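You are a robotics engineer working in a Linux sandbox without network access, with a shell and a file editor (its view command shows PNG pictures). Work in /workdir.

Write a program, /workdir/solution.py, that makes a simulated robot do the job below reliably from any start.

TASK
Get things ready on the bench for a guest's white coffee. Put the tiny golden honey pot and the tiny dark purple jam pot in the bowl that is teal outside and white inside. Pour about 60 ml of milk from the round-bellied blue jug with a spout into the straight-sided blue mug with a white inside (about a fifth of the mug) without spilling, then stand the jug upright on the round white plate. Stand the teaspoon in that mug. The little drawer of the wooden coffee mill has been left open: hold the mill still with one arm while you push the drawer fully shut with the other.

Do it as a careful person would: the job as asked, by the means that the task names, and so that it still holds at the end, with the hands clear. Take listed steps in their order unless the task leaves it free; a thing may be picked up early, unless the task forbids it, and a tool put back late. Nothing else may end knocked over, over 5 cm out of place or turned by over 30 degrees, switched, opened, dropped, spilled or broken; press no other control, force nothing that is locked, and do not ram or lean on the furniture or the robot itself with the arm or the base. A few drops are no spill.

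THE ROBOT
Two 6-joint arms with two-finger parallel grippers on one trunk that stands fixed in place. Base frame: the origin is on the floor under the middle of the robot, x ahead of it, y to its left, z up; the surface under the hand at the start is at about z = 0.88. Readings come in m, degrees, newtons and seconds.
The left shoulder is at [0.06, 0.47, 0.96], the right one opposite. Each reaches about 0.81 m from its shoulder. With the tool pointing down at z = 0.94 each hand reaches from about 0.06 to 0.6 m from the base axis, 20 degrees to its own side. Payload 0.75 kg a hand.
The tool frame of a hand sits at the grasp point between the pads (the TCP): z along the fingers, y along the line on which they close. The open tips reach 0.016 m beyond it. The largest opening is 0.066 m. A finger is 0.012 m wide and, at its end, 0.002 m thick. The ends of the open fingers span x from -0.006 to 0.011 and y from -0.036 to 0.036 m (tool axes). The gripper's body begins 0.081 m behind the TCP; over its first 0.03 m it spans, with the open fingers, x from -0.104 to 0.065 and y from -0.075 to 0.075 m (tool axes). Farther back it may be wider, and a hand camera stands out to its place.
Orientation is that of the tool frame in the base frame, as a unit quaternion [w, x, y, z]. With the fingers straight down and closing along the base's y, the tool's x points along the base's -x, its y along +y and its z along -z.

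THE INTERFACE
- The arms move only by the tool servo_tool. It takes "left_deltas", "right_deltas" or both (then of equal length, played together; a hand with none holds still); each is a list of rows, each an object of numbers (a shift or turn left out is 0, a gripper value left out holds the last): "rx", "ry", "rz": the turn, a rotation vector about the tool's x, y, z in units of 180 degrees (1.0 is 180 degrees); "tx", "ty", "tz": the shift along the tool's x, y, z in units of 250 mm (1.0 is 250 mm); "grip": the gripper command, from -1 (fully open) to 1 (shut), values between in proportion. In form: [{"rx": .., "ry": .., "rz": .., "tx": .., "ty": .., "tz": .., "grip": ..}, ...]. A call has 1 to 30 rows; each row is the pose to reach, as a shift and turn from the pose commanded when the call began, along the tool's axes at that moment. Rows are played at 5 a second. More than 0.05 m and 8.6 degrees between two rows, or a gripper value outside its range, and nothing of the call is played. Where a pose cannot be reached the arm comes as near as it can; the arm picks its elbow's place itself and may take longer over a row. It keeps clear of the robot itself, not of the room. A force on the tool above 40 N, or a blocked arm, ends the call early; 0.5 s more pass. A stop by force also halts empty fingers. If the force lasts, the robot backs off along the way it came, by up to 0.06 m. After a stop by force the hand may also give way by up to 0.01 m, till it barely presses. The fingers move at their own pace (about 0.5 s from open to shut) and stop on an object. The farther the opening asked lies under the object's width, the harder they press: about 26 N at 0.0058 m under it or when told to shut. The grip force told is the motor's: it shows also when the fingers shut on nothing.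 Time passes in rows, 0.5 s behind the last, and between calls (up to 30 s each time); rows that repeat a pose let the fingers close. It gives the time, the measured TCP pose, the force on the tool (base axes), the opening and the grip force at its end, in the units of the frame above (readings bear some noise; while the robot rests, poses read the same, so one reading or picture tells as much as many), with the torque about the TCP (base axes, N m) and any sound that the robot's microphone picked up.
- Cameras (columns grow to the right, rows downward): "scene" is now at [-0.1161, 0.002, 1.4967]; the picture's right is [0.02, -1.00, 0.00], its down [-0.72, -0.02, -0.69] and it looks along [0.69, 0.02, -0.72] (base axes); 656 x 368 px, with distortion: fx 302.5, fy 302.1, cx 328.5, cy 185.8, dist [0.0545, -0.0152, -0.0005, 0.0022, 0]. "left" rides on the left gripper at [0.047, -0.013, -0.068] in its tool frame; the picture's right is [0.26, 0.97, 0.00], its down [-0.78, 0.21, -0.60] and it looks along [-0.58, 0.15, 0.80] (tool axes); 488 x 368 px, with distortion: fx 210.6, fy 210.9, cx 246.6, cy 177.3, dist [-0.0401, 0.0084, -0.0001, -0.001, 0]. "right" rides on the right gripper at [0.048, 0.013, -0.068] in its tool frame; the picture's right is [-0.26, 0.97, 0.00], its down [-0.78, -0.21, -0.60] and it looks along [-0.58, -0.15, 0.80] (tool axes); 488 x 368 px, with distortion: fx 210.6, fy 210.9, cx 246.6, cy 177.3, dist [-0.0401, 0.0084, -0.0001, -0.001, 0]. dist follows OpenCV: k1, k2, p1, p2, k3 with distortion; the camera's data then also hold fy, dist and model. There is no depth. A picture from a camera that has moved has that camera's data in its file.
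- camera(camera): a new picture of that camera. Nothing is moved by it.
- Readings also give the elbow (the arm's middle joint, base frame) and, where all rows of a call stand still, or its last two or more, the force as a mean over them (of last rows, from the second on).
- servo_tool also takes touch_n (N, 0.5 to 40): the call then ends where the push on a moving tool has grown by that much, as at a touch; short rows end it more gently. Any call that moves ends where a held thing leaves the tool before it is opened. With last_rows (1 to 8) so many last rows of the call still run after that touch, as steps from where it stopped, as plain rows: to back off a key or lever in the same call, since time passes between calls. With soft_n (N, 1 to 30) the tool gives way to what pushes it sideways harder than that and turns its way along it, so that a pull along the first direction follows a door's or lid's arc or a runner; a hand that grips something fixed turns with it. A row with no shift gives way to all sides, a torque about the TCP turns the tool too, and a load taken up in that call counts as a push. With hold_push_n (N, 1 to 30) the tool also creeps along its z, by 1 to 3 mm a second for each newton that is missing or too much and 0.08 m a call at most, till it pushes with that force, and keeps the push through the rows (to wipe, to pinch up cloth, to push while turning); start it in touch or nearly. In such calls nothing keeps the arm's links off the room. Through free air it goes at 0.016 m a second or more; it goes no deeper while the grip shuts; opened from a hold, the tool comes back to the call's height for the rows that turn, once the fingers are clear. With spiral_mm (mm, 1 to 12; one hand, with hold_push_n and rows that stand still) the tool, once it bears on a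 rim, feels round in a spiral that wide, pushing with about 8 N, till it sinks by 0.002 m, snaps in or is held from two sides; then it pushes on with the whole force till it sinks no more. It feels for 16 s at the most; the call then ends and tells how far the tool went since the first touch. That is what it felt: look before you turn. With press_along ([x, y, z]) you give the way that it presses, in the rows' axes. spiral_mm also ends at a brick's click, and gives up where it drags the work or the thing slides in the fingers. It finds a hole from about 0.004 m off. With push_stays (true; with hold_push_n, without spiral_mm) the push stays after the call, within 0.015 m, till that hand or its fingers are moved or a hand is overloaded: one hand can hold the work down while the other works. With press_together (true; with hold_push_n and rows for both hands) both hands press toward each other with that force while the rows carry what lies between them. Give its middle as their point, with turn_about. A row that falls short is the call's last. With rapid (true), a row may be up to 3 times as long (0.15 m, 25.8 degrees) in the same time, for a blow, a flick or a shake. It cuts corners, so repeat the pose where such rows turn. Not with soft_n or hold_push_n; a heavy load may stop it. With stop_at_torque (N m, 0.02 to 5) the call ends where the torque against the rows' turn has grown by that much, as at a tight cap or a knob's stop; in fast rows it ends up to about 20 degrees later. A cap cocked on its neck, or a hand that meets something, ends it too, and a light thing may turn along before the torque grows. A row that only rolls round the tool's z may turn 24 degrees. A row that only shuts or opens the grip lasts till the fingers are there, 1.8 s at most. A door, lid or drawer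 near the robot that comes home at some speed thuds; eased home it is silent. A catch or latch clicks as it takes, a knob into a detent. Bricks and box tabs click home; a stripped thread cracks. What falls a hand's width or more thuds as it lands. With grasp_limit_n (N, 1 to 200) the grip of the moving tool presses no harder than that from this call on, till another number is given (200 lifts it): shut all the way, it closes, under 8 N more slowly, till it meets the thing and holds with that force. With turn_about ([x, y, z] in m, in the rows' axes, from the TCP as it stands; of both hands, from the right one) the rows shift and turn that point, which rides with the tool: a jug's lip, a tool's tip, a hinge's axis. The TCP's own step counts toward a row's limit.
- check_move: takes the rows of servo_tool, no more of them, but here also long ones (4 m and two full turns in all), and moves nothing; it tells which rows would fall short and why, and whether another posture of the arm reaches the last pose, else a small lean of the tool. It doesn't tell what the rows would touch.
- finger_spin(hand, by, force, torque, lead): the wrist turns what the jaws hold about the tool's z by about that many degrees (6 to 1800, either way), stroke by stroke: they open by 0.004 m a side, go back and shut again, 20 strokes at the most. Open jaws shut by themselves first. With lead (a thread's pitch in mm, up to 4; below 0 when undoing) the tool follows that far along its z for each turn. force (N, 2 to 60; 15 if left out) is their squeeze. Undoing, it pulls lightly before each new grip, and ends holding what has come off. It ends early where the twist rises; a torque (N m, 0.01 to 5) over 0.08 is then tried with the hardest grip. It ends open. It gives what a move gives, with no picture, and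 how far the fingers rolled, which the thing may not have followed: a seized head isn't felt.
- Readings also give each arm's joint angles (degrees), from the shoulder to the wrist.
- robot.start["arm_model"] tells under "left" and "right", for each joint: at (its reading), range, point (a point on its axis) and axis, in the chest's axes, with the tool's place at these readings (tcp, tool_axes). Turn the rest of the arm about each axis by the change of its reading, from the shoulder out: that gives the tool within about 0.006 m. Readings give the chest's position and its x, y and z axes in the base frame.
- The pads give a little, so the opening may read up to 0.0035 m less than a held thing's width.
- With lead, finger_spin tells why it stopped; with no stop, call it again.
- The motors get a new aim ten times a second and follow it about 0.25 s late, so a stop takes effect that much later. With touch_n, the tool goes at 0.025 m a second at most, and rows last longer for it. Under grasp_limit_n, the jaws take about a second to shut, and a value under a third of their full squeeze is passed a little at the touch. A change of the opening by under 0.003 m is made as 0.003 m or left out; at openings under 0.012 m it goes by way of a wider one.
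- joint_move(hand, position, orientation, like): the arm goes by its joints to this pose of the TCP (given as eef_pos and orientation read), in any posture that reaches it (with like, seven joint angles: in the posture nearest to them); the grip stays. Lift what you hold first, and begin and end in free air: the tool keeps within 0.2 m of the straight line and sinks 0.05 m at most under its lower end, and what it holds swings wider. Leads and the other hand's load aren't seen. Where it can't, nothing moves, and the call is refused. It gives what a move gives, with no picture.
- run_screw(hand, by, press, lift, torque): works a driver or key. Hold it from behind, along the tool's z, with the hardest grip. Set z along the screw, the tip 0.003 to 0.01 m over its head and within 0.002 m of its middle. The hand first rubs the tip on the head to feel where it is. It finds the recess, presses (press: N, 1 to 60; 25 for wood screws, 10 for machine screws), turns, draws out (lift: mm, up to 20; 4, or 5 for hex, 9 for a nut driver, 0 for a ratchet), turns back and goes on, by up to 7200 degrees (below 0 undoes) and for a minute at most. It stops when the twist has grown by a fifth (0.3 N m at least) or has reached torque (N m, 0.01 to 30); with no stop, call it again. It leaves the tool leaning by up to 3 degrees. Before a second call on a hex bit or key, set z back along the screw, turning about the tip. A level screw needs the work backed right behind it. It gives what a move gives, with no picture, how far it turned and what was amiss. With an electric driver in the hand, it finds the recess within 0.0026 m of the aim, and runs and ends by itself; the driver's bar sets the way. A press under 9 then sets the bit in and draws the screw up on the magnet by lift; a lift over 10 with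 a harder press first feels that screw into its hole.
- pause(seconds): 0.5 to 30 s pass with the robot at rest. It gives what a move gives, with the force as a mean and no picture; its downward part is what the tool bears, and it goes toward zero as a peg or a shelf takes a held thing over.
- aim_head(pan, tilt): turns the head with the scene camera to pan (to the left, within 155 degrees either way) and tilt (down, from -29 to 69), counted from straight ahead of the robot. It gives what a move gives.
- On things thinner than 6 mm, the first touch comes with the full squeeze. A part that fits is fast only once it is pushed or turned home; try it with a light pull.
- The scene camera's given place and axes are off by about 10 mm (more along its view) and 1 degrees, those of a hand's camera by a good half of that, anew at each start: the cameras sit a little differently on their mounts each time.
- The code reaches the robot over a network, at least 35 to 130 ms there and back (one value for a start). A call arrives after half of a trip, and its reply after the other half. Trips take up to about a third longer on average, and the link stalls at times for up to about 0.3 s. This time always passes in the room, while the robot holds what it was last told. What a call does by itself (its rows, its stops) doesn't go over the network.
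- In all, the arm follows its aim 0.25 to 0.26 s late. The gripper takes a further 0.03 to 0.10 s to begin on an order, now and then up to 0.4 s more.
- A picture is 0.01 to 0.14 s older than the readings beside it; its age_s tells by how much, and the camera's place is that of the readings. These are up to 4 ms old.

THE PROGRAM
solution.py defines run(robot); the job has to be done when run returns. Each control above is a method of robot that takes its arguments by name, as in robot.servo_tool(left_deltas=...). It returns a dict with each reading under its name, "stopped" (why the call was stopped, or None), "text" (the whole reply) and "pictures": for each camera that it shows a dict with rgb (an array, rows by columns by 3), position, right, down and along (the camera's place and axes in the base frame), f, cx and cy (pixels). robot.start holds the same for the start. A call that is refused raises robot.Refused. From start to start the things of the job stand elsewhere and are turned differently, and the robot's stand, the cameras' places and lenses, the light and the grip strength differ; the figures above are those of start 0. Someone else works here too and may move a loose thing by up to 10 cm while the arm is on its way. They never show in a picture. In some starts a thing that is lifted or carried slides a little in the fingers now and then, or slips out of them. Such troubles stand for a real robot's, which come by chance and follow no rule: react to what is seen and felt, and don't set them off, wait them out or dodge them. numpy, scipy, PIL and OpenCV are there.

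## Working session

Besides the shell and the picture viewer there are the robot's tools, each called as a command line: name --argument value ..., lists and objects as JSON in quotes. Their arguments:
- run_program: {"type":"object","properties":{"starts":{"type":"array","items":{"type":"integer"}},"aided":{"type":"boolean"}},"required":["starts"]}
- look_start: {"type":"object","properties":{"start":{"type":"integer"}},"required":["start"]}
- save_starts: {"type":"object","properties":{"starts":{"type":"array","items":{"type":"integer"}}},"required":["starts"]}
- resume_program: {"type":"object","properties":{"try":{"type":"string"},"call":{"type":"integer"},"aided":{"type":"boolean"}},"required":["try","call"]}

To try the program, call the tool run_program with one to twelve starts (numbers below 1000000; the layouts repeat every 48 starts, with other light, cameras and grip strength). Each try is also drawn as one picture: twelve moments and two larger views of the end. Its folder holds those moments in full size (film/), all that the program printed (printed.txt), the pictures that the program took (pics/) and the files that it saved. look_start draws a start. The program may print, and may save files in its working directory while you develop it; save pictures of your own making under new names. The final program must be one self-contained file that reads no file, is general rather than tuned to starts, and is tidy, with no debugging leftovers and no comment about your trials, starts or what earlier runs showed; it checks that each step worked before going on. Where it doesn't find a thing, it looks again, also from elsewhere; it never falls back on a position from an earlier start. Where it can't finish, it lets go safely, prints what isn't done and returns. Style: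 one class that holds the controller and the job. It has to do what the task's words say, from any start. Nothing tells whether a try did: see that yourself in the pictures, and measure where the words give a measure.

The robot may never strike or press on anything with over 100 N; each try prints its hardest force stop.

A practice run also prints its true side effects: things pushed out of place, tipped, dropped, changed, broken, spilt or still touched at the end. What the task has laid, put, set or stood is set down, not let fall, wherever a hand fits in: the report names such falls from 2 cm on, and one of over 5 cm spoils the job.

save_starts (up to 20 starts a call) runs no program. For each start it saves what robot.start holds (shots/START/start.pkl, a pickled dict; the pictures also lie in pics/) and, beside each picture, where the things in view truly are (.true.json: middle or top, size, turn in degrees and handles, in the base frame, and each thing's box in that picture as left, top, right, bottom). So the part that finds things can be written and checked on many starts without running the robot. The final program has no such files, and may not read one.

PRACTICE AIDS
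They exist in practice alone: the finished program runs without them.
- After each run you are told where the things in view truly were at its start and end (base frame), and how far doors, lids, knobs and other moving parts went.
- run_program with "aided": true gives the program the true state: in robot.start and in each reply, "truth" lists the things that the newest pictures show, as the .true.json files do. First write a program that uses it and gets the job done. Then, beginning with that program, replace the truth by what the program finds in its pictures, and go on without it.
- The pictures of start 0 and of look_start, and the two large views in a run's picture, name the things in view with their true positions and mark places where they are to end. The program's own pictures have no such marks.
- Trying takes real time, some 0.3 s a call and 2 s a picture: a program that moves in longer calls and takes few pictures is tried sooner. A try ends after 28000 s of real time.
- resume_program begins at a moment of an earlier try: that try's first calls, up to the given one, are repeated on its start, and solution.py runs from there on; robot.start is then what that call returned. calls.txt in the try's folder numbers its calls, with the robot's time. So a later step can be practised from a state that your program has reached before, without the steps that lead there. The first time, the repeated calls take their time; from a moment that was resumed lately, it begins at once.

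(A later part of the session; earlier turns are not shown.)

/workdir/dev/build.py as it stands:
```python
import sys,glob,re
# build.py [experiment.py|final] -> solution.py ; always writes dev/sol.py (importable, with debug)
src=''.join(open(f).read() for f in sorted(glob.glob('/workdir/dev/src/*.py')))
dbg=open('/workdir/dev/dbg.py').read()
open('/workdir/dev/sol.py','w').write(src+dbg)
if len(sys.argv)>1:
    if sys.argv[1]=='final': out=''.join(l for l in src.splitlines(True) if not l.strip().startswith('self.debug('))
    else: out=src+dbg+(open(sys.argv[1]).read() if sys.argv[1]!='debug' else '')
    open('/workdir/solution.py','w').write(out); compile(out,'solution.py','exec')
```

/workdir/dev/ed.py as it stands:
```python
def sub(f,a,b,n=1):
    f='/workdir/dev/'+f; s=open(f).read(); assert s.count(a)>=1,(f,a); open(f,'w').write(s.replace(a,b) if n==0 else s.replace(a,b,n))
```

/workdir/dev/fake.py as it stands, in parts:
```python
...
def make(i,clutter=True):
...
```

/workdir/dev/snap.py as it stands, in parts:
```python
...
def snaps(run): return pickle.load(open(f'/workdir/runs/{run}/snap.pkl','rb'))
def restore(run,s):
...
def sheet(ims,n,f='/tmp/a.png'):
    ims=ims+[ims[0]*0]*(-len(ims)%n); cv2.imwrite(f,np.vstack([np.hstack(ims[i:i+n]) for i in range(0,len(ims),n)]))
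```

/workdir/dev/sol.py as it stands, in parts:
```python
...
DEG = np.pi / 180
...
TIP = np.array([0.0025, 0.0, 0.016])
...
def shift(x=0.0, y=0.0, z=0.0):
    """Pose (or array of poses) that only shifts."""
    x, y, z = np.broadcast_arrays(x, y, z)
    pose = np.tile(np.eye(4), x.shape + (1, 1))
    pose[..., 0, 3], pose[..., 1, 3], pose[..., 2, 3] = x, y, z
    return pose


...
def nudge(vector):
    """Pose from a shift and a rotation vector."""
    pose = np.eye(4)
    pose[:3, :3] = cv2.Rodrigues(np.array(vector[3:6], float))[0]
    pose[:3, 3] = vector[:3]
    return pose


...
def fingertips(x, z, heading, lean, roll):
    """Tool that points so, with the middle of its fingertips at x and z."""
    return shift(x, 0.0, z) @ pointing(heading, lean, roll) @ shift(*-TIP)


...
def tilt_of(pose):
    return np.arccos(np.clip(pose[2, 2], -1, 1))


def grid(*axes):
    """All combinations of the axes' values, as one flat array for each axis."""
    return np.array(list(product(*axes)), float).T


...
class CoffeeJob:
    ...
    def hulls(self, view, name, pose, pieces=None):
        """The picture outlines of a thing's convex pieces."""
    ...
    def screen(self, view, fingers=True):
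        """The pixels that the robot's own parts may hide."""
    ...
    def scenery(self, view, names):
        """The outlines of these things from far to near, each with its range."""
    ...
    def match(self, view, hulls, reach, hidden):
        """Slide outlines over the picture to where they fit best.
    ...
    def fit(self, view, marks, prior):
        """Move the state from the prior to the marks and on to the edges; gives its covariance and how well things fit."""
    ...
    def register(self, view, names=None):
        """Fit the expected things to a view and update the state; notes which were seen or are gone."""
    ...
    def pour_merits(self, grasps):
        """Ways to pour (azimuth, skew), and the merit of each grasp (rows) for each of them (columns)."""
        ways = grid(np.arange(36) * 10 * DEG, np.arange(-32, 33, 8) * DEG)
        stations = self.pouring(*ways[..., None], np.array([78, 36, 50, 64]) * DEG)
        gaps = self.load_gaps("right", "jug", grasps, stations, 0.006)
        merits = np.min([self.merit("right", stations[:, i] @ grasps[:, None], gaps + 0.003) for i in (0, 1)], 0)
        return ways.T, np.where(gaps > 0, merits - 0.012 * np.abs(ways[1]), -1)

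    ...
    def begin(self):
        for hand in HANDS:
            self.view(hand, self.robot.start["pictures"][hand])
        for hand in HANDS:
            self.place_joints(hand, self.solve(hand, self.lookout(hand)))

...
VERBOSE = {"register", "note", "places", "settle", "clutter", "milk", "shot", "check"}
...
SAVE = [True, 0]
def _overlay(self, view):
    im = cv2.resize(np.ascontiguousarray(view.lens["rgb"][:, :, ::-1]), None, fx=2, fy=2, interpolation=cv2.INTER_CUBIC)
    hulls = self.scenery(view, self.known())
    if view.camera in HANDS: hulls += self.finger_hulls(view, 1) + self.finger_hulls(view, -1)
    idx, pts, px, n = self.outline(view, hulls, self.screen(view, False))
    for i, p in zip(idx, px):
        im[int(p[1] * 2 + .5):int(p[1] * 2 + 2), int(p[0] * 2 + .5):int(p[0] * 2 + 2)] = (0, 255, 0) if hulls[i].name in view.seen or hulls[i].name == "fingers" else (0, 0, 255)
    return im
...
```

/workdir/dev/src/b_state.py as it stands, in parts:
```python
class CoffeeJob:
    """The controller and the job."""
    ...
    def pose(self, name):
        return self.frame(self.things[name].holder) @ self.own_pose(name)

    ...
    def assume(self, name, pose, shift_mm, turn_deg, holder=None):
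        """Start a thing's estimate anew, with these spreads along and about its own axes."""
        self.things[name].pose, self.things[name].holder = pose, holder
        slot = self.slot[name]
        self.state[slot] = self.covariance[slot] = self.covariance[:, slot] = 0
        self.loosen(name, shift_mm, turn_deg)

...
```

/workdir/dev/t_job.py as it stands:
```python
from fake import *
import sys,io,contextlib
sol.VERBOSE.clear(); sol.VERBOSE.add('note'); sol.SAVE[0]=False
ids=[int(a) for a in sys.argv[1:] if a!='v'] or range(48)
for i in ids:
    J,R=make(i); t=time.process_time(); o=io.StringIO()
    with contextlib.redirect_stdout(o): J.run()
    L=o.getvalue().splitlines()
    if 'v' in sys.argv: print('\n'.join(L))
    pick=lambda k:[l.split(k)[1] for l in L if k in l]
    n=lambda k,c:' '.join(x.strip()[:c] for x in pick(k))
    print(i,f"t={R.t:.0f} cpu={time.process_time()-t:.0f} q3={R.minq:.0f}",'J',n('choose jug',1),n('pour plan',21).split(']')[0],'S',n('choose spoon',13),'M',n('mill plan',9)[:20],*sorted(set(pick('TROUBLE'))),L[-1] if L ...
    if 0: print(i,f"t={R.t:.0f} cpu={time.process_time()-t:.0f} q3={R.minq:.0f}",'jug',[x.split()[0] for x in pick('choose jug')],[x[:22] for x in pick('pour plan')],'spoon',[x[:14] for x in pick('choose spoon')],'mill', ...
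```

View /tmp/a.png

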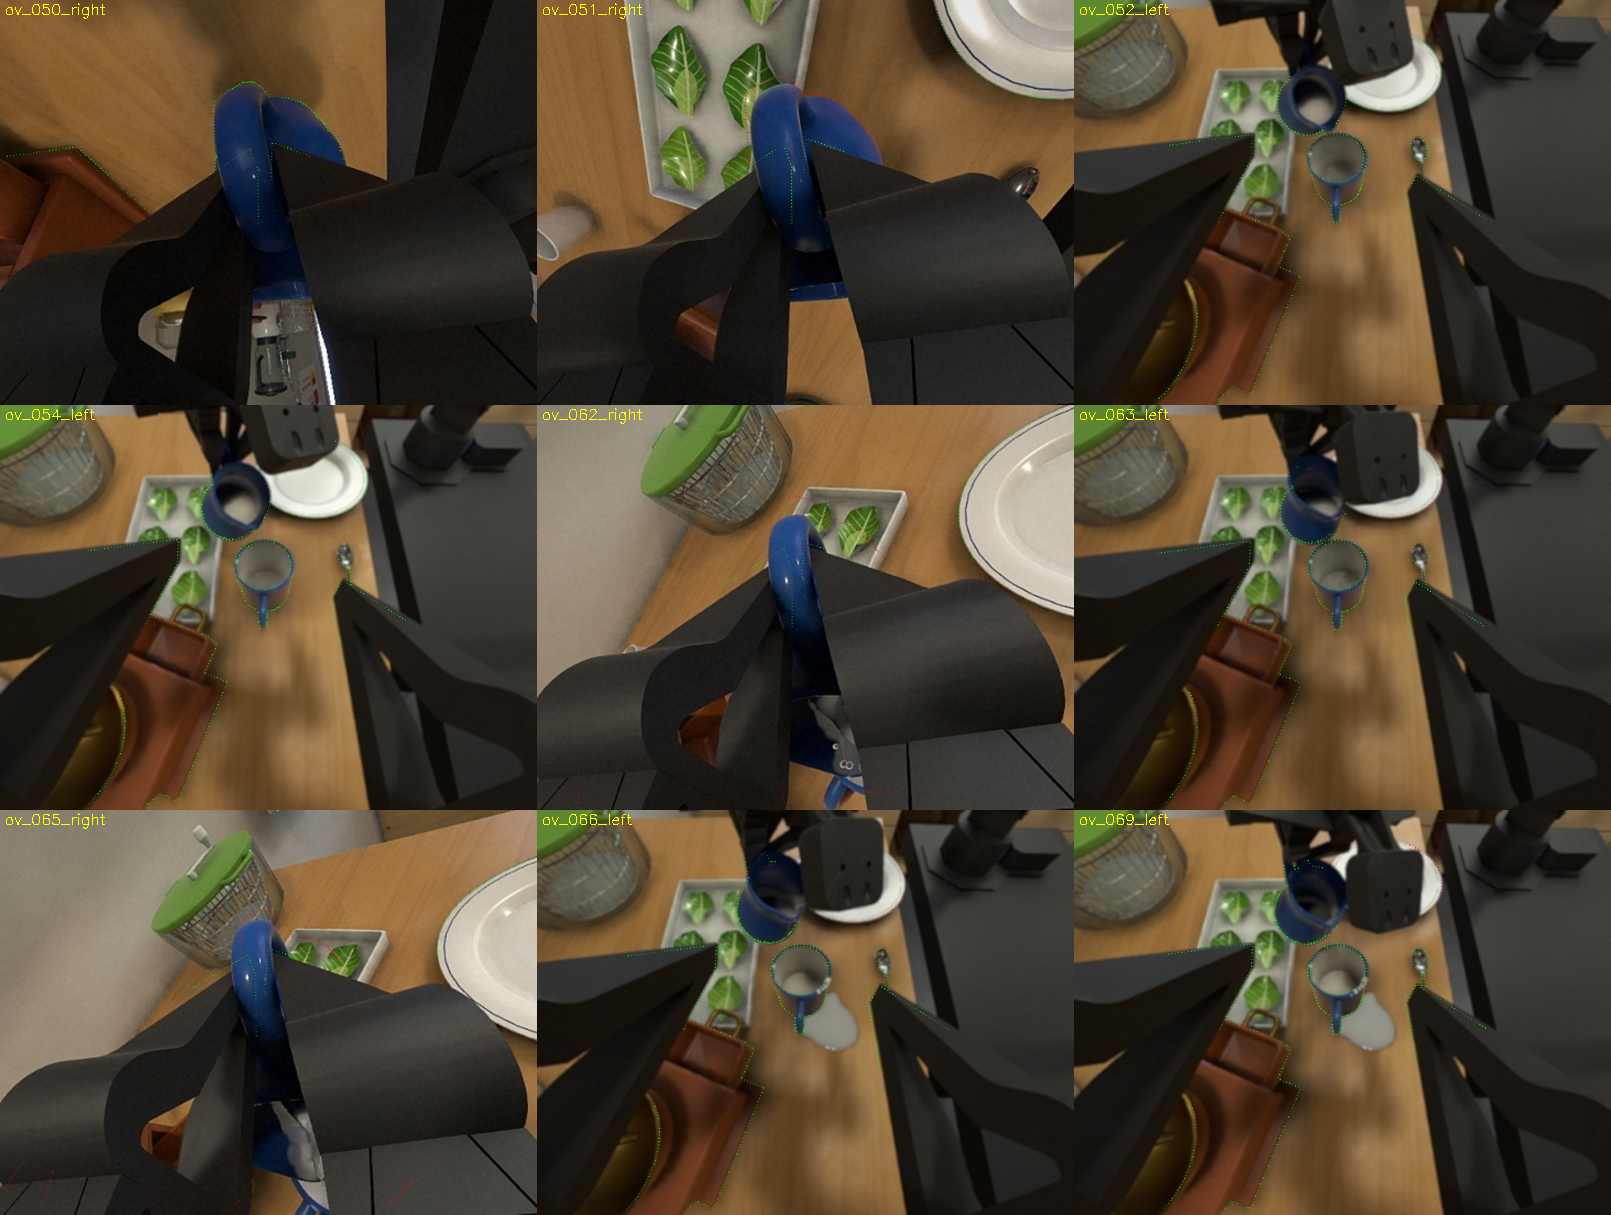

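```bash
cd /workdir/dev; export OMP_NUM_THREADS=1; cat > t_held.py <<'E'
from snap import *
# spot numbers of the jug in the right hand's own camera, over recorded runs
import collections
runs=sys.argv[1:] or sorted(os.path.basename(d) for d in glob.glob('/workdir/runs/0[34]*') if os.path.exists(d+'/snap.pkl'))
for run in runs:
    out=[]
    try: S=snaps(run)
    except Exception: continue
    for s in S:
        if s['camera']=='right' and s['things']['jug'][1]=='right' and s['now']['right_width']<.02:
            try: J,v,names=restore(run,s)
            except Exception as e: continue
            hidden=J.screen(v); hulls=J.scenery(v,['jug']); fit=J.match(v,hulls,20,hidden); J.register(v,names)
            out.append(f"{fit.share:.2f}/{fit.area/1000:.1f}/{fit.score:.2f}/{v.seen.get('jug',0):.1f}")
    print(run,' '.join(out[:3]+['..']+out[-5:-2]),flush=True)
E
python3 t_held.py
```

```text
037_start200 0.42/15.1/0.76/1.0 0.42/17.0/0.71/1.0 0.43/16.9/0.73/1.0 .. 0.44/17.7/0.73/1.0 0.44/16.7/0.76/1.0 0.46/18.2/0.76/1.0
037_start201 0.37/13.9/0.62/1.0 0.38/15.4/0.62/0.7 0.41/16.1/0.60/0.9 .. 0.38/14.8/0.64/0.8 0.37/14.4/0.63/1.0 0.38/15.4/0.63/0.7
037_start202 0.27/5.9/0.78/1.0 0.19/4.2/0.72/0.0 0.21/4.7/0.68/0.0 .. 0.22/4.3/0.67/0.0 0.09/1.7/0.44/0.0 0.08/1.6/0.42/0.0
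037_start203 0.43/17.4/0.70/1.0 0.44/17.2/0.77/1.0 0.46/20.0/0.65/0.9 .. 0.44/18.3/0.60/1.0 0.41/16.4/0.69/1.0 0.41/15.1/0.68/1.0
037_start204 0.28/7.7/0.78/0.9 0.28/7.9/0.78/0.9 0.22/5.6/0.68/0.9 .. 0.19/5.1/0.74/1.0 0.16/4.6/0.71/0.0 0.18/4.9/0.73/0.0
037_start205 0.29/5.7/0.65/0.8 0.25/5.2/0.65/0.8 0.24/4.6/0.76/0.0 .. 0.25/4.6/0.73/0.0 0.24/4.3/0.77/0.0 0.26/4.8/0.74/0.0
037_start206 0.36/13.0/0.70/0.9 0.37/13.9/0.66/0.8 0.38/12.7/0.76/1.0 .. 0.37/13.9/0.68/0.8 0.35/12.9/0.71/1.0 0.38/14.3/0.68/0.8
037_start207 0.30/5.9/0.79/0.9 0.28/5.8/0.76/0.8 0.27/5.3/0.76/0.9 .. 0.18/3.3/0.63/0.0 0.15/2.7/0.63/0.0 0.16/3.0/0.67/0.0
037_start208 0.39/13.8/0.68/1.0 0.40/13.9/0.67/1.0 0.42/14.8/0.63/1.0 .. 0.41/14.2/0.71/1.0 0.40/14.1/0.65/1.0 0.42/14.3/0.71/1.0
037_start209 0.40/9.1/0.80/0.7 0.34/8.1/0.78/0.9 0.31/7.0/0.78/1.0 .. 0.17/3.7/0.58/0.0 0.16/3.4/0.51/0.0 0.20/4.2/0.54/0.0
037_start210 0.28/5.8/0.78/0.8 0.28/6.1/0.77/1.0 0.28/5.5/0.78/1.0 .. 0.23/4.3/0.75/0.0 0.22/4.1/0.73/0.0 0.24/4.7/0.75/0.0
037_start211 0.39/15.3/0.67/1.0 0.39/15.6/0.72/1.0 0.42/17.2/0.63/1.0 .. 0.38/15.8/0.68/1.0 0.41/16.5/0.61/1.0 0.40/15.5/0.71/1.0
043_start201 0.38/15.2/0.65/1.0 0.40/16.5/0.62/0.7 0.42/17.1/0.58/0.9 .. 0.40/16.4/0.65/0.7 0.42/16.8/0.63/0.9 0.43/18.4/0.64/0.7
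043_start203 0.40/15.8/0.72/1.0 0.41/15.9/0.78/1.0 0.43/17.3/0.66/1.0 .. 0.42/17.0/0.68/0.9 0.41/16.4/0.68/1.0 0.41/16.6/0.74/0.9
043_start212 0.22/4.5/0.76/0.0 0.23/4.6/0.72/0.0 0.21/4.2/0.67/0.0 .. 0.16/3.2/0.63/0.0 0.15/2.9/0.48/0.0 0.13/2.6/0.59/0.0
043_start213 0.29/10.2/0.68/1.0 0.32/12.0/0.66/1.0 0.34/11.7/0.62/1.0 .. 0.32/11.6/0.68/1.0 0.31/11.4/0.63/1.0 0.30/10.6/0.71/1.0
043_start214 0.26/6.8/0.74/0.9 0.31/7.7/0.79/1.0 0.27/6.7/0.75/0.9 .. 0.21/5.3/0.71/1.0 0.18/4.5/0.69/0.0 0.21/5.2/0.72/1.0
043_start215 0.26/5.3/0.79/1.0 0.22/4.6/0.73/0.0 0.20/4.0/0.73/0.0 .. 0.07/1.2/0.44/0.0 0.07/1.1/0.42/0.0 0.06/1.1/0.43/0.0
043_start216 0.38/13.3/0.61/1.0 0.40/14.2/0.60/0.8 0.41/13.8/0.68/1.0 .. 0.41/15.3/0.63/0.9 0.40/14.5/0.67/1.0 0.41/14.6/0.65/0.9
043_start217 0.39/14.7/0.72/1.0 0.39/16.3/0.64/1.0 0.39/15.0/0.63/1.0 .. 0.41/16.5/0.76/1.0 0.41/17.3/0.61/1.0 0.40/17.2/0.69/1.0
043_start218 0.32/11.9/0.70/1.0 0.31/12.3/0.64/0.9 0.31/11.6/0.65/1.0 .. 0.32/12.2/0.60/0.8 0.30/11.8/0.59/1.0 0.32/12.4/0.64/0.8
043_start219 0.28/5.7/0.76/1.0 0.29/5.8/0.76/0.9 0.27/5.4/0.74/1.0 .. 0.13/2.2/0.42/0.0 0.14/2.5/0.37/0.0 0.11/2.0/0.46/0.0
043_start220 0.37/12.9/0.73/1.0 0.36/12.8/0.65/0.9 0.39/13.3/0.67/0.9 .. 0.42/15.5/0.72/0.8 0.41/14.2/0.71/1.0 0.42/15.0/0.73/0.8
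043_start221 0.25/5.7/0.54/0.7 0.18/4.0/0.50/0.0 0.16/3.3/0.56/0.0 .. 0.15/3.2/0.55/0.0 0.14/3.0/0.57/0.0 0.15/3.3/0.54/0.0
```

```bash
cd /workdir/dev; export OMP_NUM_THREADS=1; cat > t_held2.py <<'E'
from snap import *
ims=[]
for run in sys.argv[1:]:
    S=[s for s in snaps(run) if s['camera']=='right' and s['things']['jug'][1]=='right' and s['now']['right_width']<.02]
    for s in (S[0],S[2],S[-4],S[-3]):
        J,v,names=restore(run,s); J.register(v,names)
        im=cv2.resize(sol._overlay(J,v),None,fx=.42,fy=.42,interpolation=cv2.INTER_AREA)
        for h in J.hulls(v,'jug',J.pose('jug'))[5:]: cv2.polylines(im,[np.int32(h.pixels*.84)],True,(0,255,255),1) if h.colour=='any' else 0
        cv2.putText(im,f"{run[-3:]} {s['i']} w{s['now']['right_width']*1e3:.1f} t{tilt_of(J.pose('jug'))/DEG:.0f}",(2,16),0,.6,(0,255,255),2); ims.append(im)
sheet(ims,4)
E
python3 t_held2.py 037_start202 043_start219 043_start221 043_start216 043_start218
```

```text
(no output)
```

View /tmp/a.png

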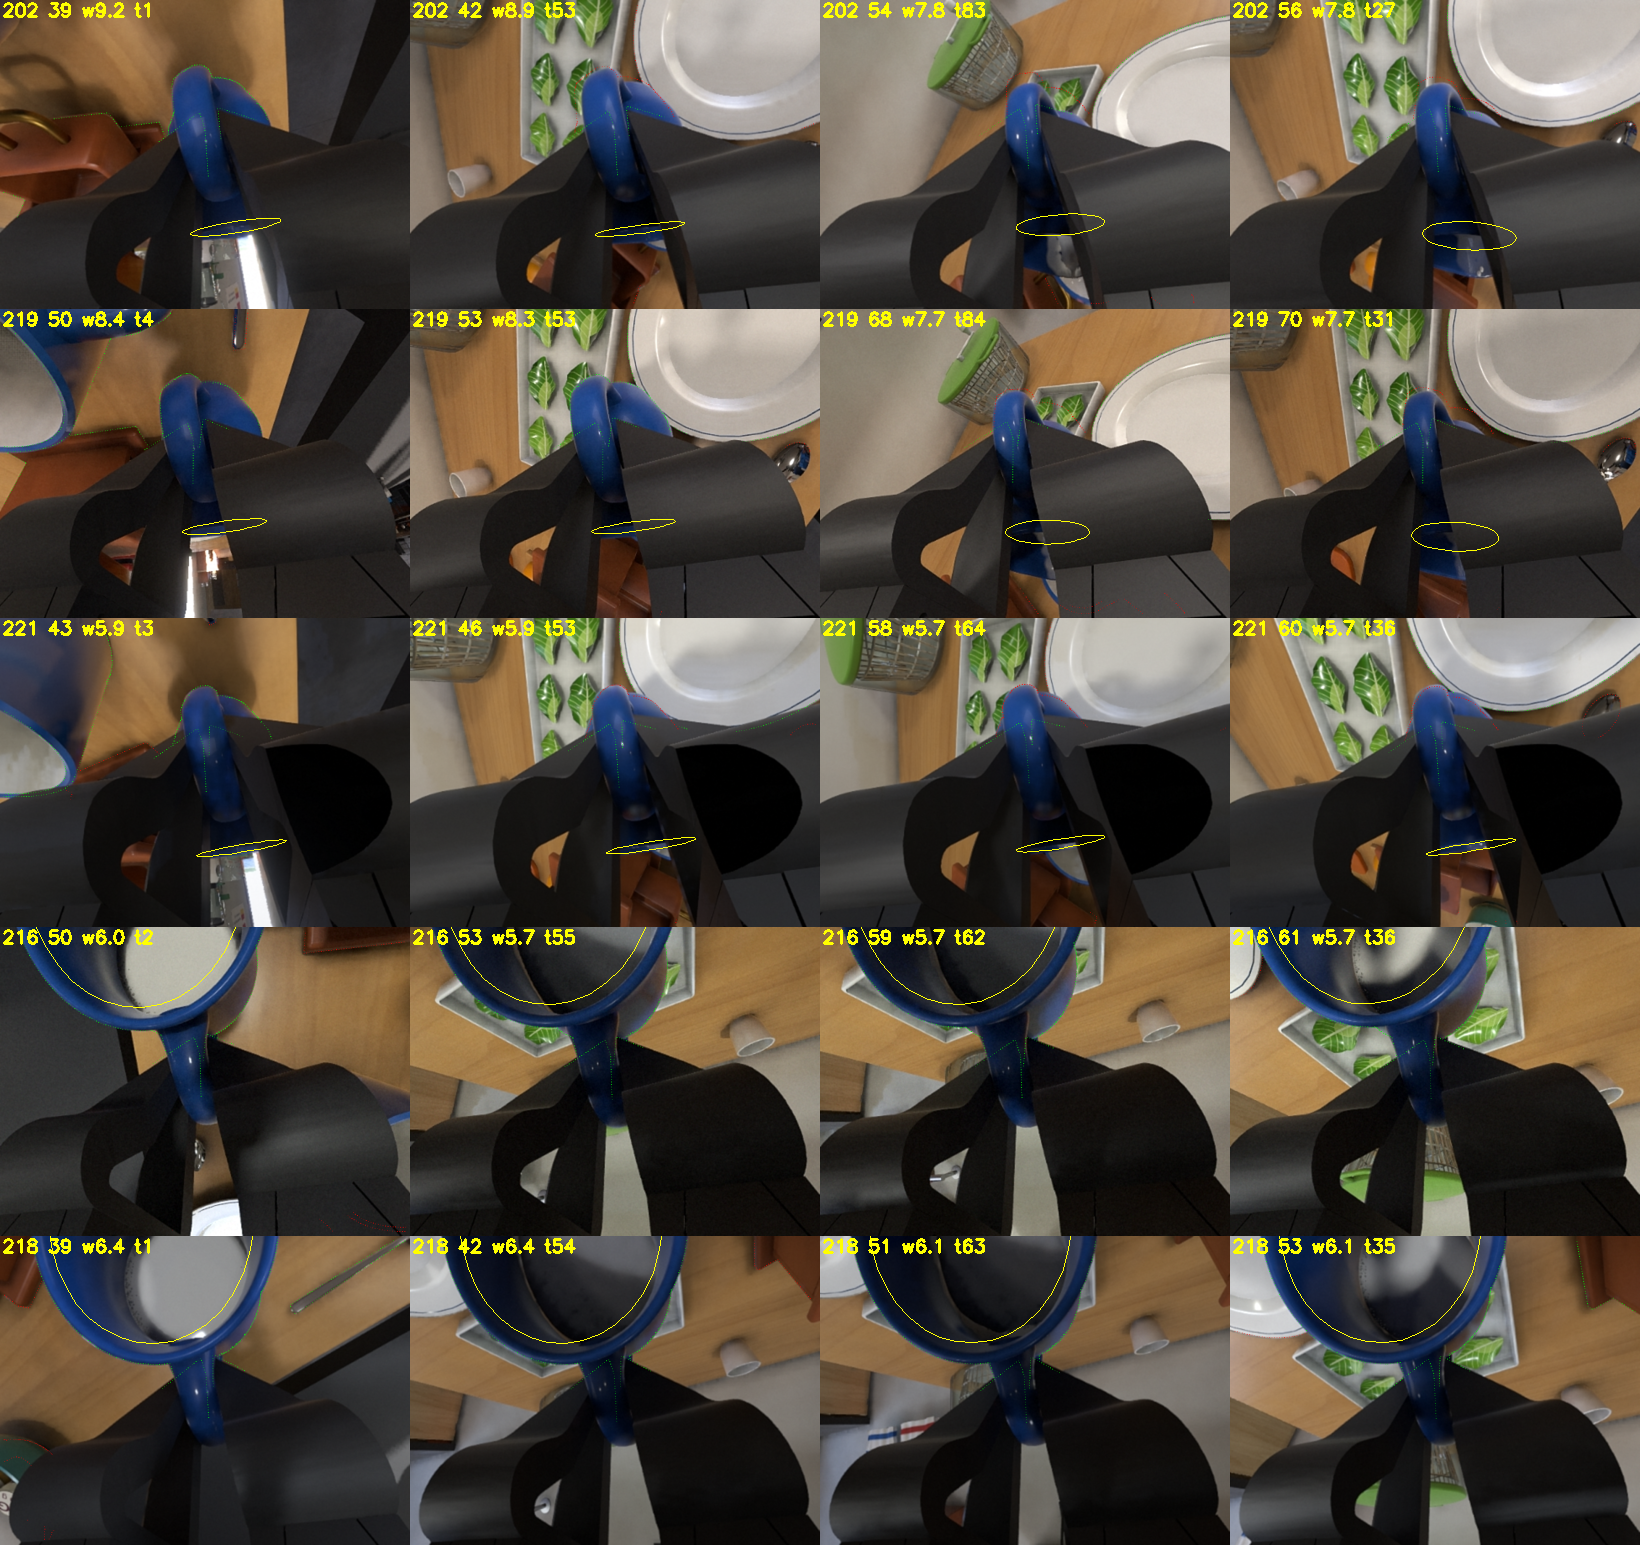

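```bash
cd /workdir/dev; export OMP_NUM_THREADS=1; cat > t_held3.py <<'E'
from snap import *
rows=[]
for d in sorted(glob.glob('/workdir/runs/0[2-9]*')):
    run=os.path.basename(d)
    try: S=snaps(run)
    except Exception: continue
    S=[s for s in S if s['camera']=='right' and s['things']['jug'][1]=='right' and s['now']['right_width']<.02]
    if len(S)<4: continue
    J=CoffeeJob(Record(start=S[0]['now'])); P=[np.linalg.inv(s['things']['jug'][0]@nudge(s['state'][J.slot['jug']])) for s in (S[1],S[-3])]
    L=open(d+'/log.txt').read(); port=re.findall(r'portion \S+ (\S+) (\S+)',L); plan=re.findall(r'pour plan \S+ \[(.*?)\]',L)
    tip=[(p@shift(*TIP))[:3,3]*1e3 for p in P]; lean=[np.arctan2(-p[0,2],-p[2,2])/DEG for p in P]
    rows.append(('A' if P[0][0,0]<0 else 'B',run,f"w {S[0]['now']['right_width']*1e3:.1f}>{S[-3]['now']['right_width']*1e3:.1f} g{S[0]['now']['right_gripper_force']:.0f} tip {tip[0].round()} {tip[1].round()} lean {lean[0]:.0f}>{lean[1]:.0f} way {plan[-1] if plan else ''}",' '.join(f'{float(a):.0f}:{b}' for a,b in port[-4:])))
for r in sorted(rows): print(*r)
E
python3 t_held3.py
```

```text
A 021_start114 w 6.0>6.0 g33 tip [40.  2. 50.] [40.  1. 50.] lean 27>29 way 310. -32. 52:0 61:9 70:52 72:64
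A 021_start133 w 6.2>6.2 g28 tip [40.  0. 52.] [41. -0. 51.] lean 22>22 way 160.   8. 53:0 62:31 68:59
A 037_start200 w 6.2>6.2 g33 tip [39.  1. 51.] [41.  1. 52.] lean 23>23 way 170.   8. 53:0 61:12 68:45 69:57
A 037_start201 w 6.0>5.8 g33 tip [40.  1. 51.] [40.  2. 50.] lean 23>23 way 330.   0. 53:5 61:44 64:59
A 037_start203 w 5.9>6.6 g31 tip [40. -0. 51.] [39.  1. 54.] lean 26>23 way 160.   8. 
A 037_start206 w 5.9>5.6 g33 tip [39.  1. 52.] [40. -1. 51.] lean 23>23 way 20.  0. 54:0 61:16 68:51 68:56
A 037_start208 w 6.1>5.9 g33 tip [39. -0. 51.] [38. -0. 52.] lean 23>27 way 160.   8. 60:0 68:38 70:49 71:56
A 037_start211 w 6.2>6.2 g33 tip [40.  1. 51.] [40.  1. 50.] lean 23>23 way 150.   0. 59:33 61:47 62:54 63:61
A 043_start201 w 5.8>5.8 g33 tip [40.  1. 50.] [41.  1. 49.] lean 22>25 way 330.   0. 53:0 61:44 62:52 63:61
A 043_start203 w 6.2>6.2 g31 tip [40.  1. 51.] [41.  1. 50.] lean 22>22 way 160.   8. 54:0 61:24 65:47 66:57
A 043_start213 w 6.7>6.7 g25 tip [39.  2. 53.] [40.  2. 54.] lean 23>23 way 150.   8. 60:0 68:47 68:47 70:57
A 043_start216 w 6.0>5.7 g33 tip [39.  1. 51.] [40.  0. 49.] lean 23>25 way 350.   0. 55:17 61:49 62:56
A 043_start217 w 5.7>5.5 g33 tip [38.  2. 50.] [39.  1. 48.] lean 23>23 way 160.   8. 54:0 61:23 65:44 67:56
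A 043_start218 w 6.4>6.1 g33 tip [39.  2. 52.] [40.  0. 52.] lean 23>23 way 350.   0. 54:10 61:47 62:54 63:57
A 043_start220 w 5.7>5.5 g33 tip [39.  1. 51.] [40. -0. 48.] lean 23>27 way 350.   0. 54:0 61:24 66:51 66:57
B 021_start108 w 7.5>7.0 g23 tip [38. -0. 56.] [44.  3. 54.] lean 23>21 way 310. -16. 52:0 58:0 66:44 68:63
B 021_start138 w 8.9>12.2 g25 tip [38. -0. 54.] [42.  2. 52.] lean 24>24 way 320. -16. 54:0 62:0 71:0 80:0
B 021_start140 w 7.2>6.8 g30 tip [39. -1. 52.] [43.  1. 52.] lean 29>22 way 330. -24. 54:0 62:0 71:9 80:70
B 021_start147 w 7.6>6.2 g23 tip [38.  0. 54.] [42.  3. 53.] lean 25>30 way 340.   0. 56:24 63:57
B 021_start154 w 8.2>7.0 g30 tip [38. -2. 53.] [46.  1. 53.] lean 26>22 way 320. -24. 54:0 62:0 72:49 74:75
B 021_start173 w 6.7>6.4 g33 tip [36.  1. 52.] [42.  2. 52.] lean 25>26 way 310. -32. 53:0 61:0 70:31 74:66
B 037_start202 w 9.2>7.8 g23 tip [39. -1. 53.] [52.  3. 57.] lean 22>9 way 310. -24. 60:0 68:0 76:0 83:63
B 037_start204 w 7.4>6.8 g26 tip [38. -0. 52.] [44.  2. 51.] lean 25>18 way 310. -16. 56:0 63:40 64:51 65:59
B 037_start205 w 6.6>5.3 g33 tip [38.  1. 51.] [43.  3. 49.] lean 25>32 way 350.   0. 54:0 61:16 67:49 68:56
B 037_start207 w 7.4>6.7 g33 tip [36. -1. 52.] [46.  1. 53.] lean 25>15 way 350.  -8. 53:0 60:9 68:16 74:64
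B 037_start209 w 8.0>7.4 g29 tip [37.  0. 57.] [48.  4. 48.] lean 24>19 way 150.   8. 61:0 68:31 72:54 72:57
B 037_start210 w 7.0>6.7 g33 tip [36.  1. 52.] [46.  3. 54.] lean 29>26 way 310. -32. 60:0 67:0 75:47 75:63
B 043_start212 w 8.6>8.3 g26 tip [40. -0. 50.] [49. -0. 51.] lean 22>11 way 350. -24. 53:0 61:0 68:51 68:56
B 043_start214 w 7.0>6.5 g33 tip [38.  1. 51.] [42.  3. 50.] lean 25>20 way 310. -16. 59:0 67:45 67:54 68:56
B 043_start215 w 9.0>7.9 g33 tip [38.  0. 54.] [55.  4. 62.] lean 23>2 way 310. -16. 68:0 76:0 83:40 84:63
B 043_start219 w 8.4>7.7 g33 tip [39.  1. 54.] [52.  3. 60.] lean 25>10 way 310. -24. 68:2 75:28 79:30 84:64
B 043_start221 w 5.9>5.7 g33 tip [41.  3. 50.] [42.  2. 48.] lean 23>23 way 310. -32. 60:38 62:51 63:54 64:61
```

```bash
cd /workdir/dev; export OMP_NUM_THREADS=1; cat > t_roll.py <<'E'
from fake import *
sol.VERBOSE.clear(); sol.SAVE[0]=False
lean, roll = grid(np.array([17, 22, 26]) * DEG, (0, np.pi))
grasps = fingertips(0.0395, 0.0552 - 0.008 * lean, np.pi, lean, roll)
print('A is',grasps[:,0,0]<0,roll)
for i in range(48):
    J,R=make(i); J.begin()
    J.assume('jug',J.pose('jug'),0,0)
    ways,m=J.pour_merits(grasps); A=grasps[:,0,0]<0
    out=[]
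    for sel in (A,~A):
        mm=m[sel].max(0); k=mm.argmax(); out.append(f"{mm[k]*1e3:7.1f} {ways[k]/DEG} n={(mm>-.5).sum()}")
    print(i,(J.pose('mug')[:2,3]*1e3).round(),*out)
E
python3 t_roll.py
```

```text
A is [False  True False  True False  True] [0.         3.14159265 0.         3.14159265 0.         3.14159265]
0 [ 366. -107.]    13.0 [130.   0.] n=170    12.9 [310.   0.] n=148
1 [453. -85.]     8.8 [140.  16.] n=52     8.9 [310. -16.] n=54
2 [ 480. -130.]     8.9 [120.  16.] n=54     8.9 [300. -16.] n=57
3 [ 400. -136.]    13.0 [130.   0.] n=161    12.9 [300.   0.] n=145
4 [ 432. -162.]    13.0 [130.   0.] n=137    12.9 [300.   0.] n=132
5 [ 480. -130.]     8.9 [120.  16.] n=55     8.9 [300. -16.] n=59
6 [ 480. -130.]     8.9 [120.  16.] n=55     8.9 [300. -16.] n=59
7 [ 530. -130.]     5.9 [130.  24.] n=26     6.1 [300. -24.] n=26
8 [ 345. -139.]    13.1 [110.   0.] n=184    13.0 [300.   0.] n=163
9 [ 407. -177.]    13.1 [110.   0.] n=158    13.0 [290.   0.] n=128
10 [480. -80.]     6.0 [130.  24.] n=30     6.1 [310. -24.] n=31
11 [ 409. -129.]    13.0 [130.   0.] n=176    12.9 [310.   0.] n=151
12 [462. -83.]     8.9 [140.  16.] n=46     8.3 [310. -16.] n=47
13 [ 404. -237.]    13.1 [90.  0.] n=213    13.0 [280.   0.] n=194
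14 [ 385. -204.]    13.2 [90.  0.] n=219    13.0 [280.   0.] n=196
15 [ 430. -180.]    13.0 [120.   0.] n=124    12.9 [290.   0.] n=109
16 [ 371. -153.]    13.1 [110.   0.] n=182    13.0 [290.   0.] n=157
17 [384. -76.]    12.2 [140.   0.] n=109    12.7 [320.   0.] n=113
18 [530. -80.]     1.1 [130.  32.] n=6     0.4 [310. -32.] n=6
19 [ 380. -130.]    13.0 [110.   0.] n=183    12.9 [300.   0.] n=158
20 [430. -80.]     9.1 [140.   8.] n=61     9.8 [310.  -8.] n=63
21 [ 391. -136.]    13.0 [110.   0.] n=199    12.9 [300.   0.] n=174
22 [412. -59.]     8.9 [130.  16.] n=51     8.9 [310. -16.] n=53
23 [456. -84.]     8.9 [140.  16.] n=48     8.9 [310. -16.] n=50
24 [ 406. -146.]    13.0 [130.   0.] n=161    12.9 [300.   0.] n=126
25 [385. -95.]    13.0 [130.   0.] n=161    12.9 [310.   0.] n=138
26 [ 380. -130.]    13.0 [110.   0.] n=201    12.9 [300.   0.] n=172
27 [480. -80.]     6.0 [130.  24.] n=31     6.1 [310. -24.] n=32
28 [ 380. -130.]    13.0 [110.   0.] n=149    12.9 [300.   0.] n=131
29 [513. -69.]     2.3 [130.  32.] n=12     2.7 [310. -32.] n=12
30 [ 440. -156.]    13.0 [120.   0.] n=144    12.9 [300.   0.] n=135
31 [380. -98.]    13.0 [130.   0.] n=147    12.0 [300.   0.] n=127
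32 [ 430. -130.]    12.9 [130.   0.] n=136    12.9 [310.   0.] n=126
33 [ 404. -182.]    13.1 [110.   0.] n=171    13.0 [290.   0.] n=138
34 [ 347. -120.]    13.1 [100.   0.] n=184    13.0 [300.   0.] n=160
35 [ 427. -141.]    13.0 [130.   0.] n=144    12.9 [310.   0.] n=136
36 [ 480. -130.]     8.9 [120.  16.] n=55     8.9 [300. -16.] n=59
37 [387. -97.]    13.0 [130.   0.] n=143    12.9 [310.   0.] n=123
38 [ 480. -130.]     8.9 [120.  16.] n=55     8.9 [300. -16.] n=59
39 [ 388. -173.]    13.0 [130.   0.] n=182    13.0 [290.   0.] n=159
40 [ 393. -112.]    12.9 [140.   0.] n=77    12.9 [320.   0.] n=74
41 [455. -81.]     8.9 [140.  16.] n=46     8.9 [310. -16.] n=48
42 [ 480. -130.]     8.9 [120.  16.] n=60     8.9 [300. -16.] n=64
43 [420. -77.]    10.4 [140.   8.] n=64    10.5 [310.  -8.] n=66
44 [441. -90.]     9.5 [140.   8.] n=60     9.4 [310.  -8.] n=62
45 [ 389. -243.]    13.0 [80.  0.] n=168    13.0 [280.   0.] n=137
46 [ 480. -130.]     8.9 [120.  16.] n=55     8.9 [300. -16.] n=59
47 [485. -68.]     5.3 [140.  24.] n=23     4.9 [310. -24.] n=25
```

```bash
cd /workdir/dev; export OMP_NUM_THREADS=1; (python3 t_job.py $(seq 0 2 47) > /tmp/o1.txt &) ; python3 t_job.py $(seq 1 2 47) > /tmp/o2.txt; sleep 8; cat /tmp/o1.txt /tmp/o2.txt | sort -n > /tmp/old.txt; cat > e_tmp.py <<'E'
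from ed import sub
sub('src/f_job.py','''        lean, roll = grid(np.array([17, 22, 26]) * DEG, (0, np.pi))
        grasps = fingertips(0.0395, 0.0552 - 0.008 * lean, np.pi, lean, roll)
''','''        lean = np.array([17, 22, 26]) * DEG
        grasps = fingertips(0.0395, 0.0552 - 0.008 * lean, np.pi, lean, np.pi)
''')
E
python3 e_tmp.py; python3 build.py; (python3 t_job.py $(seq 0 2 47) > /tmp/o1.txt &) ; python3 t_job.py $(seq 1 2 47) > /tmp/o2.txt; sleep 10; cat /tmp/o1.txt /tmp/o2.txt | sort -n > /tmp/new.txt; paste <(cut -d'S' -f1 /tmp/old.txt) <(sed 's/S .* M/M/' /tmp/new.txt)
```

```text
0 t=211 cpu=4 q3=47 J l 0.0123 [160.   8. 	0 t=211 cpu=3 q3=47 J l 0.0123 [160.   8. M 0.0264 le 
1 t=189 cpu=3 q3=47 J  0.007 [140.  24. 	1 t=189 cpu=3 q3=47 J  0.007 [140.  24. M 0.0263 le 
2 t=182 cpu=3 q3=46 J  0.0077 [320. -16. 	2 t=189 cpu=2 q3=46 J  0.0084 [340. -24. M 0.0272 le 
3 t=209 cpu=4 q3=34 J r 0.0114 [340.   0. 	3 t=228 cpu=4 q3=32 J r 0.0097 [340.   0. M 0.0239 le 
4 t=183 cpu=3 q3=45 J  0.0073 [330.   0. 	4 t=194 cpu=2 q3=45 J  0.0059 [330.   0. M 0.0263 le 
5 t=207 cpu=3 q3=33 J l 0.0073 [320. -16. 	5 t=209 cpu=3 q3=33 J l 0.0078 [320. -16. M 0.0269 le 
6 t=212 cpu=3 q3=33 J r 0.0056 [320. -16. 	6 t=212 cpu=3 q3=33 J r 0.0056 [320. -16. M 0.0269 le 
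7 t=65 cpu=1 q3=35 J   	7 t=65 cpu=1 q3=35 J   M   the handles of the jug and the drawer are hooked into each other Not done: pour the milk; stand the jug on the plate; shut the mill's drawer.
8 t=207 cpu=4 q3=41 J l 0.0122 [160.   8. 	8 t=207 cpu=4 q3=41 J l 0.0122 [160.   8. M 0.0221 le 
9 t=197 cpu=4 q3=43 J r 0.0068 [320.  -8. 	9 t=198 cpu=3 q3=44 J r 0.0095 [330.   0. M 0.0276 le 
10 t=206 cpu=3 q3=32 J l 0.0058 [310. -24. 	10 t=222 cpu=3 q3=41 J l 0.0039 [140.  24. M 0.0134 le 
11 t=219 cpu=4 q3=35 J l 0.0073 [330.   0. 	11 t=219 cpu=4 q3=35 J l 0.0073 [330.   0. M 0.0287 le 
12 t=209 cpu=3 q3=32 J l 0.0074 [310. -16. 	12 t=212 cpu=3 q3=32 J l 0.0079 [310. -16. M 0.0264 le 
13 t=180 cpu=2 q3=38 J  0.0013 [350.   0. 	13 t=184 cpu=2 q3=38 J  0.0004 [0. 0. M 0.0218 ri 
14 t=211 cpu=3 q3=48 J r 0.0062 [20.  0. 	14 t=211 cpu=2 q3=48 J r 0.0062 [20.  0. M 0.0252 le 
15 t=196 cpu=3 q3=49 J r 0.0099 [350.  -8. 	15 t=204 cpu=3 q3=49 J r 0.0013 [340.   0. M 0.0271 le 
16 t=188 cpu=3 q3=39 J  0.0122 [160.   8. 	16 t=188 cpu=3 q3=39 J  0.0122 [160.   8. M 0.0267 le 
17 t=186 cpu=3 q3=49 J  0.0127 [150.   8. 	17 t=192 cpu=3 q3=49 J  0.0127 [150.   8. M 0.0257 le 
18 t=224 cpu=2 q3=41 J r -0.0008 [310. -32. 	18 t=234 cpu=2 q3=42 J r -0.001 [310. -32. M 0.0247 le 
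19 t=185 cpu=3 q3=42 J  0.0016 [150.   0. 	19 t=185 cpu=3 q3=42 J  0.0016 [150.   0. M 0.0254 le 
20 t=212 cpu=4 q3=38 J l 0.0092 [350. -24. 	20 t=229 cpu=4 q3=31 J l 0.0061 [330. -16. M 0.0267 le 
21 t=211 cpu=4 q3=35 J r 0.0102 [350.   0. 	21 t=211 cpu=4 q3=35 J r 0.0102 [350.   0. M 0.0287 le 
22 t=193 cpu=3 q3=51 J l 0.0087 [310. -16. 	22 t=199 cpu=3 q3=53 J l 0.0075 [150.  24. M 0.02 righ 
23 t=210 cpu=3 q3=35 J l 0.0084 [310. -16. 	23 t=217 cpu=3 q3=35 J l 0.0085 [150.  24. M 0.0217 le 
24 t=212 cpu=4 q3=34 J r 0.0113 [350.   0. 	24 t=218 cpu=4 q3=45 J r 0.0099 [350.   0. M 0.0288 le 
25 t=206 cpu=3 q3=46 J l 0.0123 [160.   8. 	25 t=206 cpu=3 q3=46 J l 0.0123 [160.   8. M 0.0204 ri 
26 t=205 cpu=3 q3=34 J r 0.0102 [350.   0. 	26 t=205 cpu=3 q3=34 J r 0.0102 [350.   0. M 0.0192 ri 
27 t=205 cpu=3 q3=32 J l 0.0057 [320. -24. 	27 t=210 cpu=3 q3=32 J l 0.0067 [320. -24. M 0.0264 le 
28 t=203 cpu=4 q3=35 J r 0.0102 [350.   0. 	28 t=203 cpu=4 q3=35 J r 0.0102 [350.   0. M 0.0287 le 
29 t=226 cpu=2 q3=42 J l 0.0012 [310. -32. 	29 t=221 cpu=2 q3=42 J l 0.0024 [310. -32. M 0.0247 le 
30 t=208 cpu=3 q3=37 J l 0.0096 [350.  -8. 	30 t=210 cpu=3 q3=32 J l 0.0052 [150.  16. M 0.0257 le 
31 t=205 cpu=4 q3=34 J r 0.0123 [160.   8. 	31 t=205 cpu=4 q3=34 J r 0.0123 [160.   8. M 0.0274 le 
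32 t=180 cpu=3 q3=45 J  0.0102 [330.  -8. 	32 t=184 cpu=3 q3=45 J  0.0101 [330. -16. M 0.0255 le 
33 t=192 cpu=3 q3=44 J  0.0047 [30.  0. 	33 t=192 cpu=3 q3=44 J  0.0047 [30.  0. M 0.0276 le 
34 t=197 cpu=3 q3=42 J  0.0126 [160.   8. 	34 t=197 cpu=3 q3=42 J  0.0126 [160.   8. M 0.0266 le 
35 t=188 cpu=3 q3=40 J  0.0102 [330.  -8. 	35 t=190 cpu=3 q3=40 J  0.0101 [330.  -8. M 0.0226 le 
36 t=212 cpu=3 q3=33 J l 0.0073 [320. -16. 	36 t=214 cpu=3 q3=33 J l 0.0078 [320. -16. M 0.0269 le 
37 t=219 cpu=3 q3=41 J l 0.0125 [160.   8. 	37 t=217 cpu=3 q3=46 J l 0.0124 [160.   8. M 0.0186 ri 
38 t=78 cpu=1 q3=54 J   	38 t=78 cpu=1 q3=54 J   M   the handles of the jug and the drawer are hooked into each other Not done: pour the milk; stand the jug on the plate; shut the mill's drawer.
39 t=213 cpu=4 q3=34 J r 0.0113 [0. 0. 	39 t=210 cpu=4 q3=42 J r 0.0102 [10.  0. M 0.0288 le 
40 t=209 cpu=4 q3=34 J r 0.0112 [330.   0. 	40 t=213 cpu=4 q3=46 J r 0.0093 [330.   0. M 0.0288 le 
41 t=210 cpu=3 q3=40 J l 0.0074 [150.  24. 	41 t=210 cpu=3 q3=40 J l 0.0074 [150.  24. M 0.0286 le 
42 t=186 cpu=2 q3=33 J  0.0076 [320. -16. 	42 t=190 cpu=2 q3=33 J  0.0078 [320. -16. M 0.0197 ri 
43 t=208 cpu=3 q3=37 J l 0.0102 [320. -16. 	43 t=213 cpu=3 q3=32 J l 0.0104 [150.  16. M 0.0249 le 
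44 t=188 cpu=3 q3=37 J  0.0097 [330. -24. 	44 t=191 cpu=3 q3=37 J  0.0104 [310. -16. M 0.0196 le 
45 t=192 cpu=3 q3=40 J  -0.002 [330.   0. 	45 t=192 cpu=3 q3=40 J  -0.002 [330.   0. M 0.0276 le 
46 t=210 cpu=3 q3=33 J l 0.0075 [320. -16. 	46 t=212 cpu=3 q3=33 J l 0.0078 [320. -16. M 0.0269 le 
47 t=204 cpu=2 q3=45 J l 0.0042 [330. -32. 	47 t=219 cpu=2 q3=31 J l 0.0025 [140.  32. M 0.0184 ri 
```

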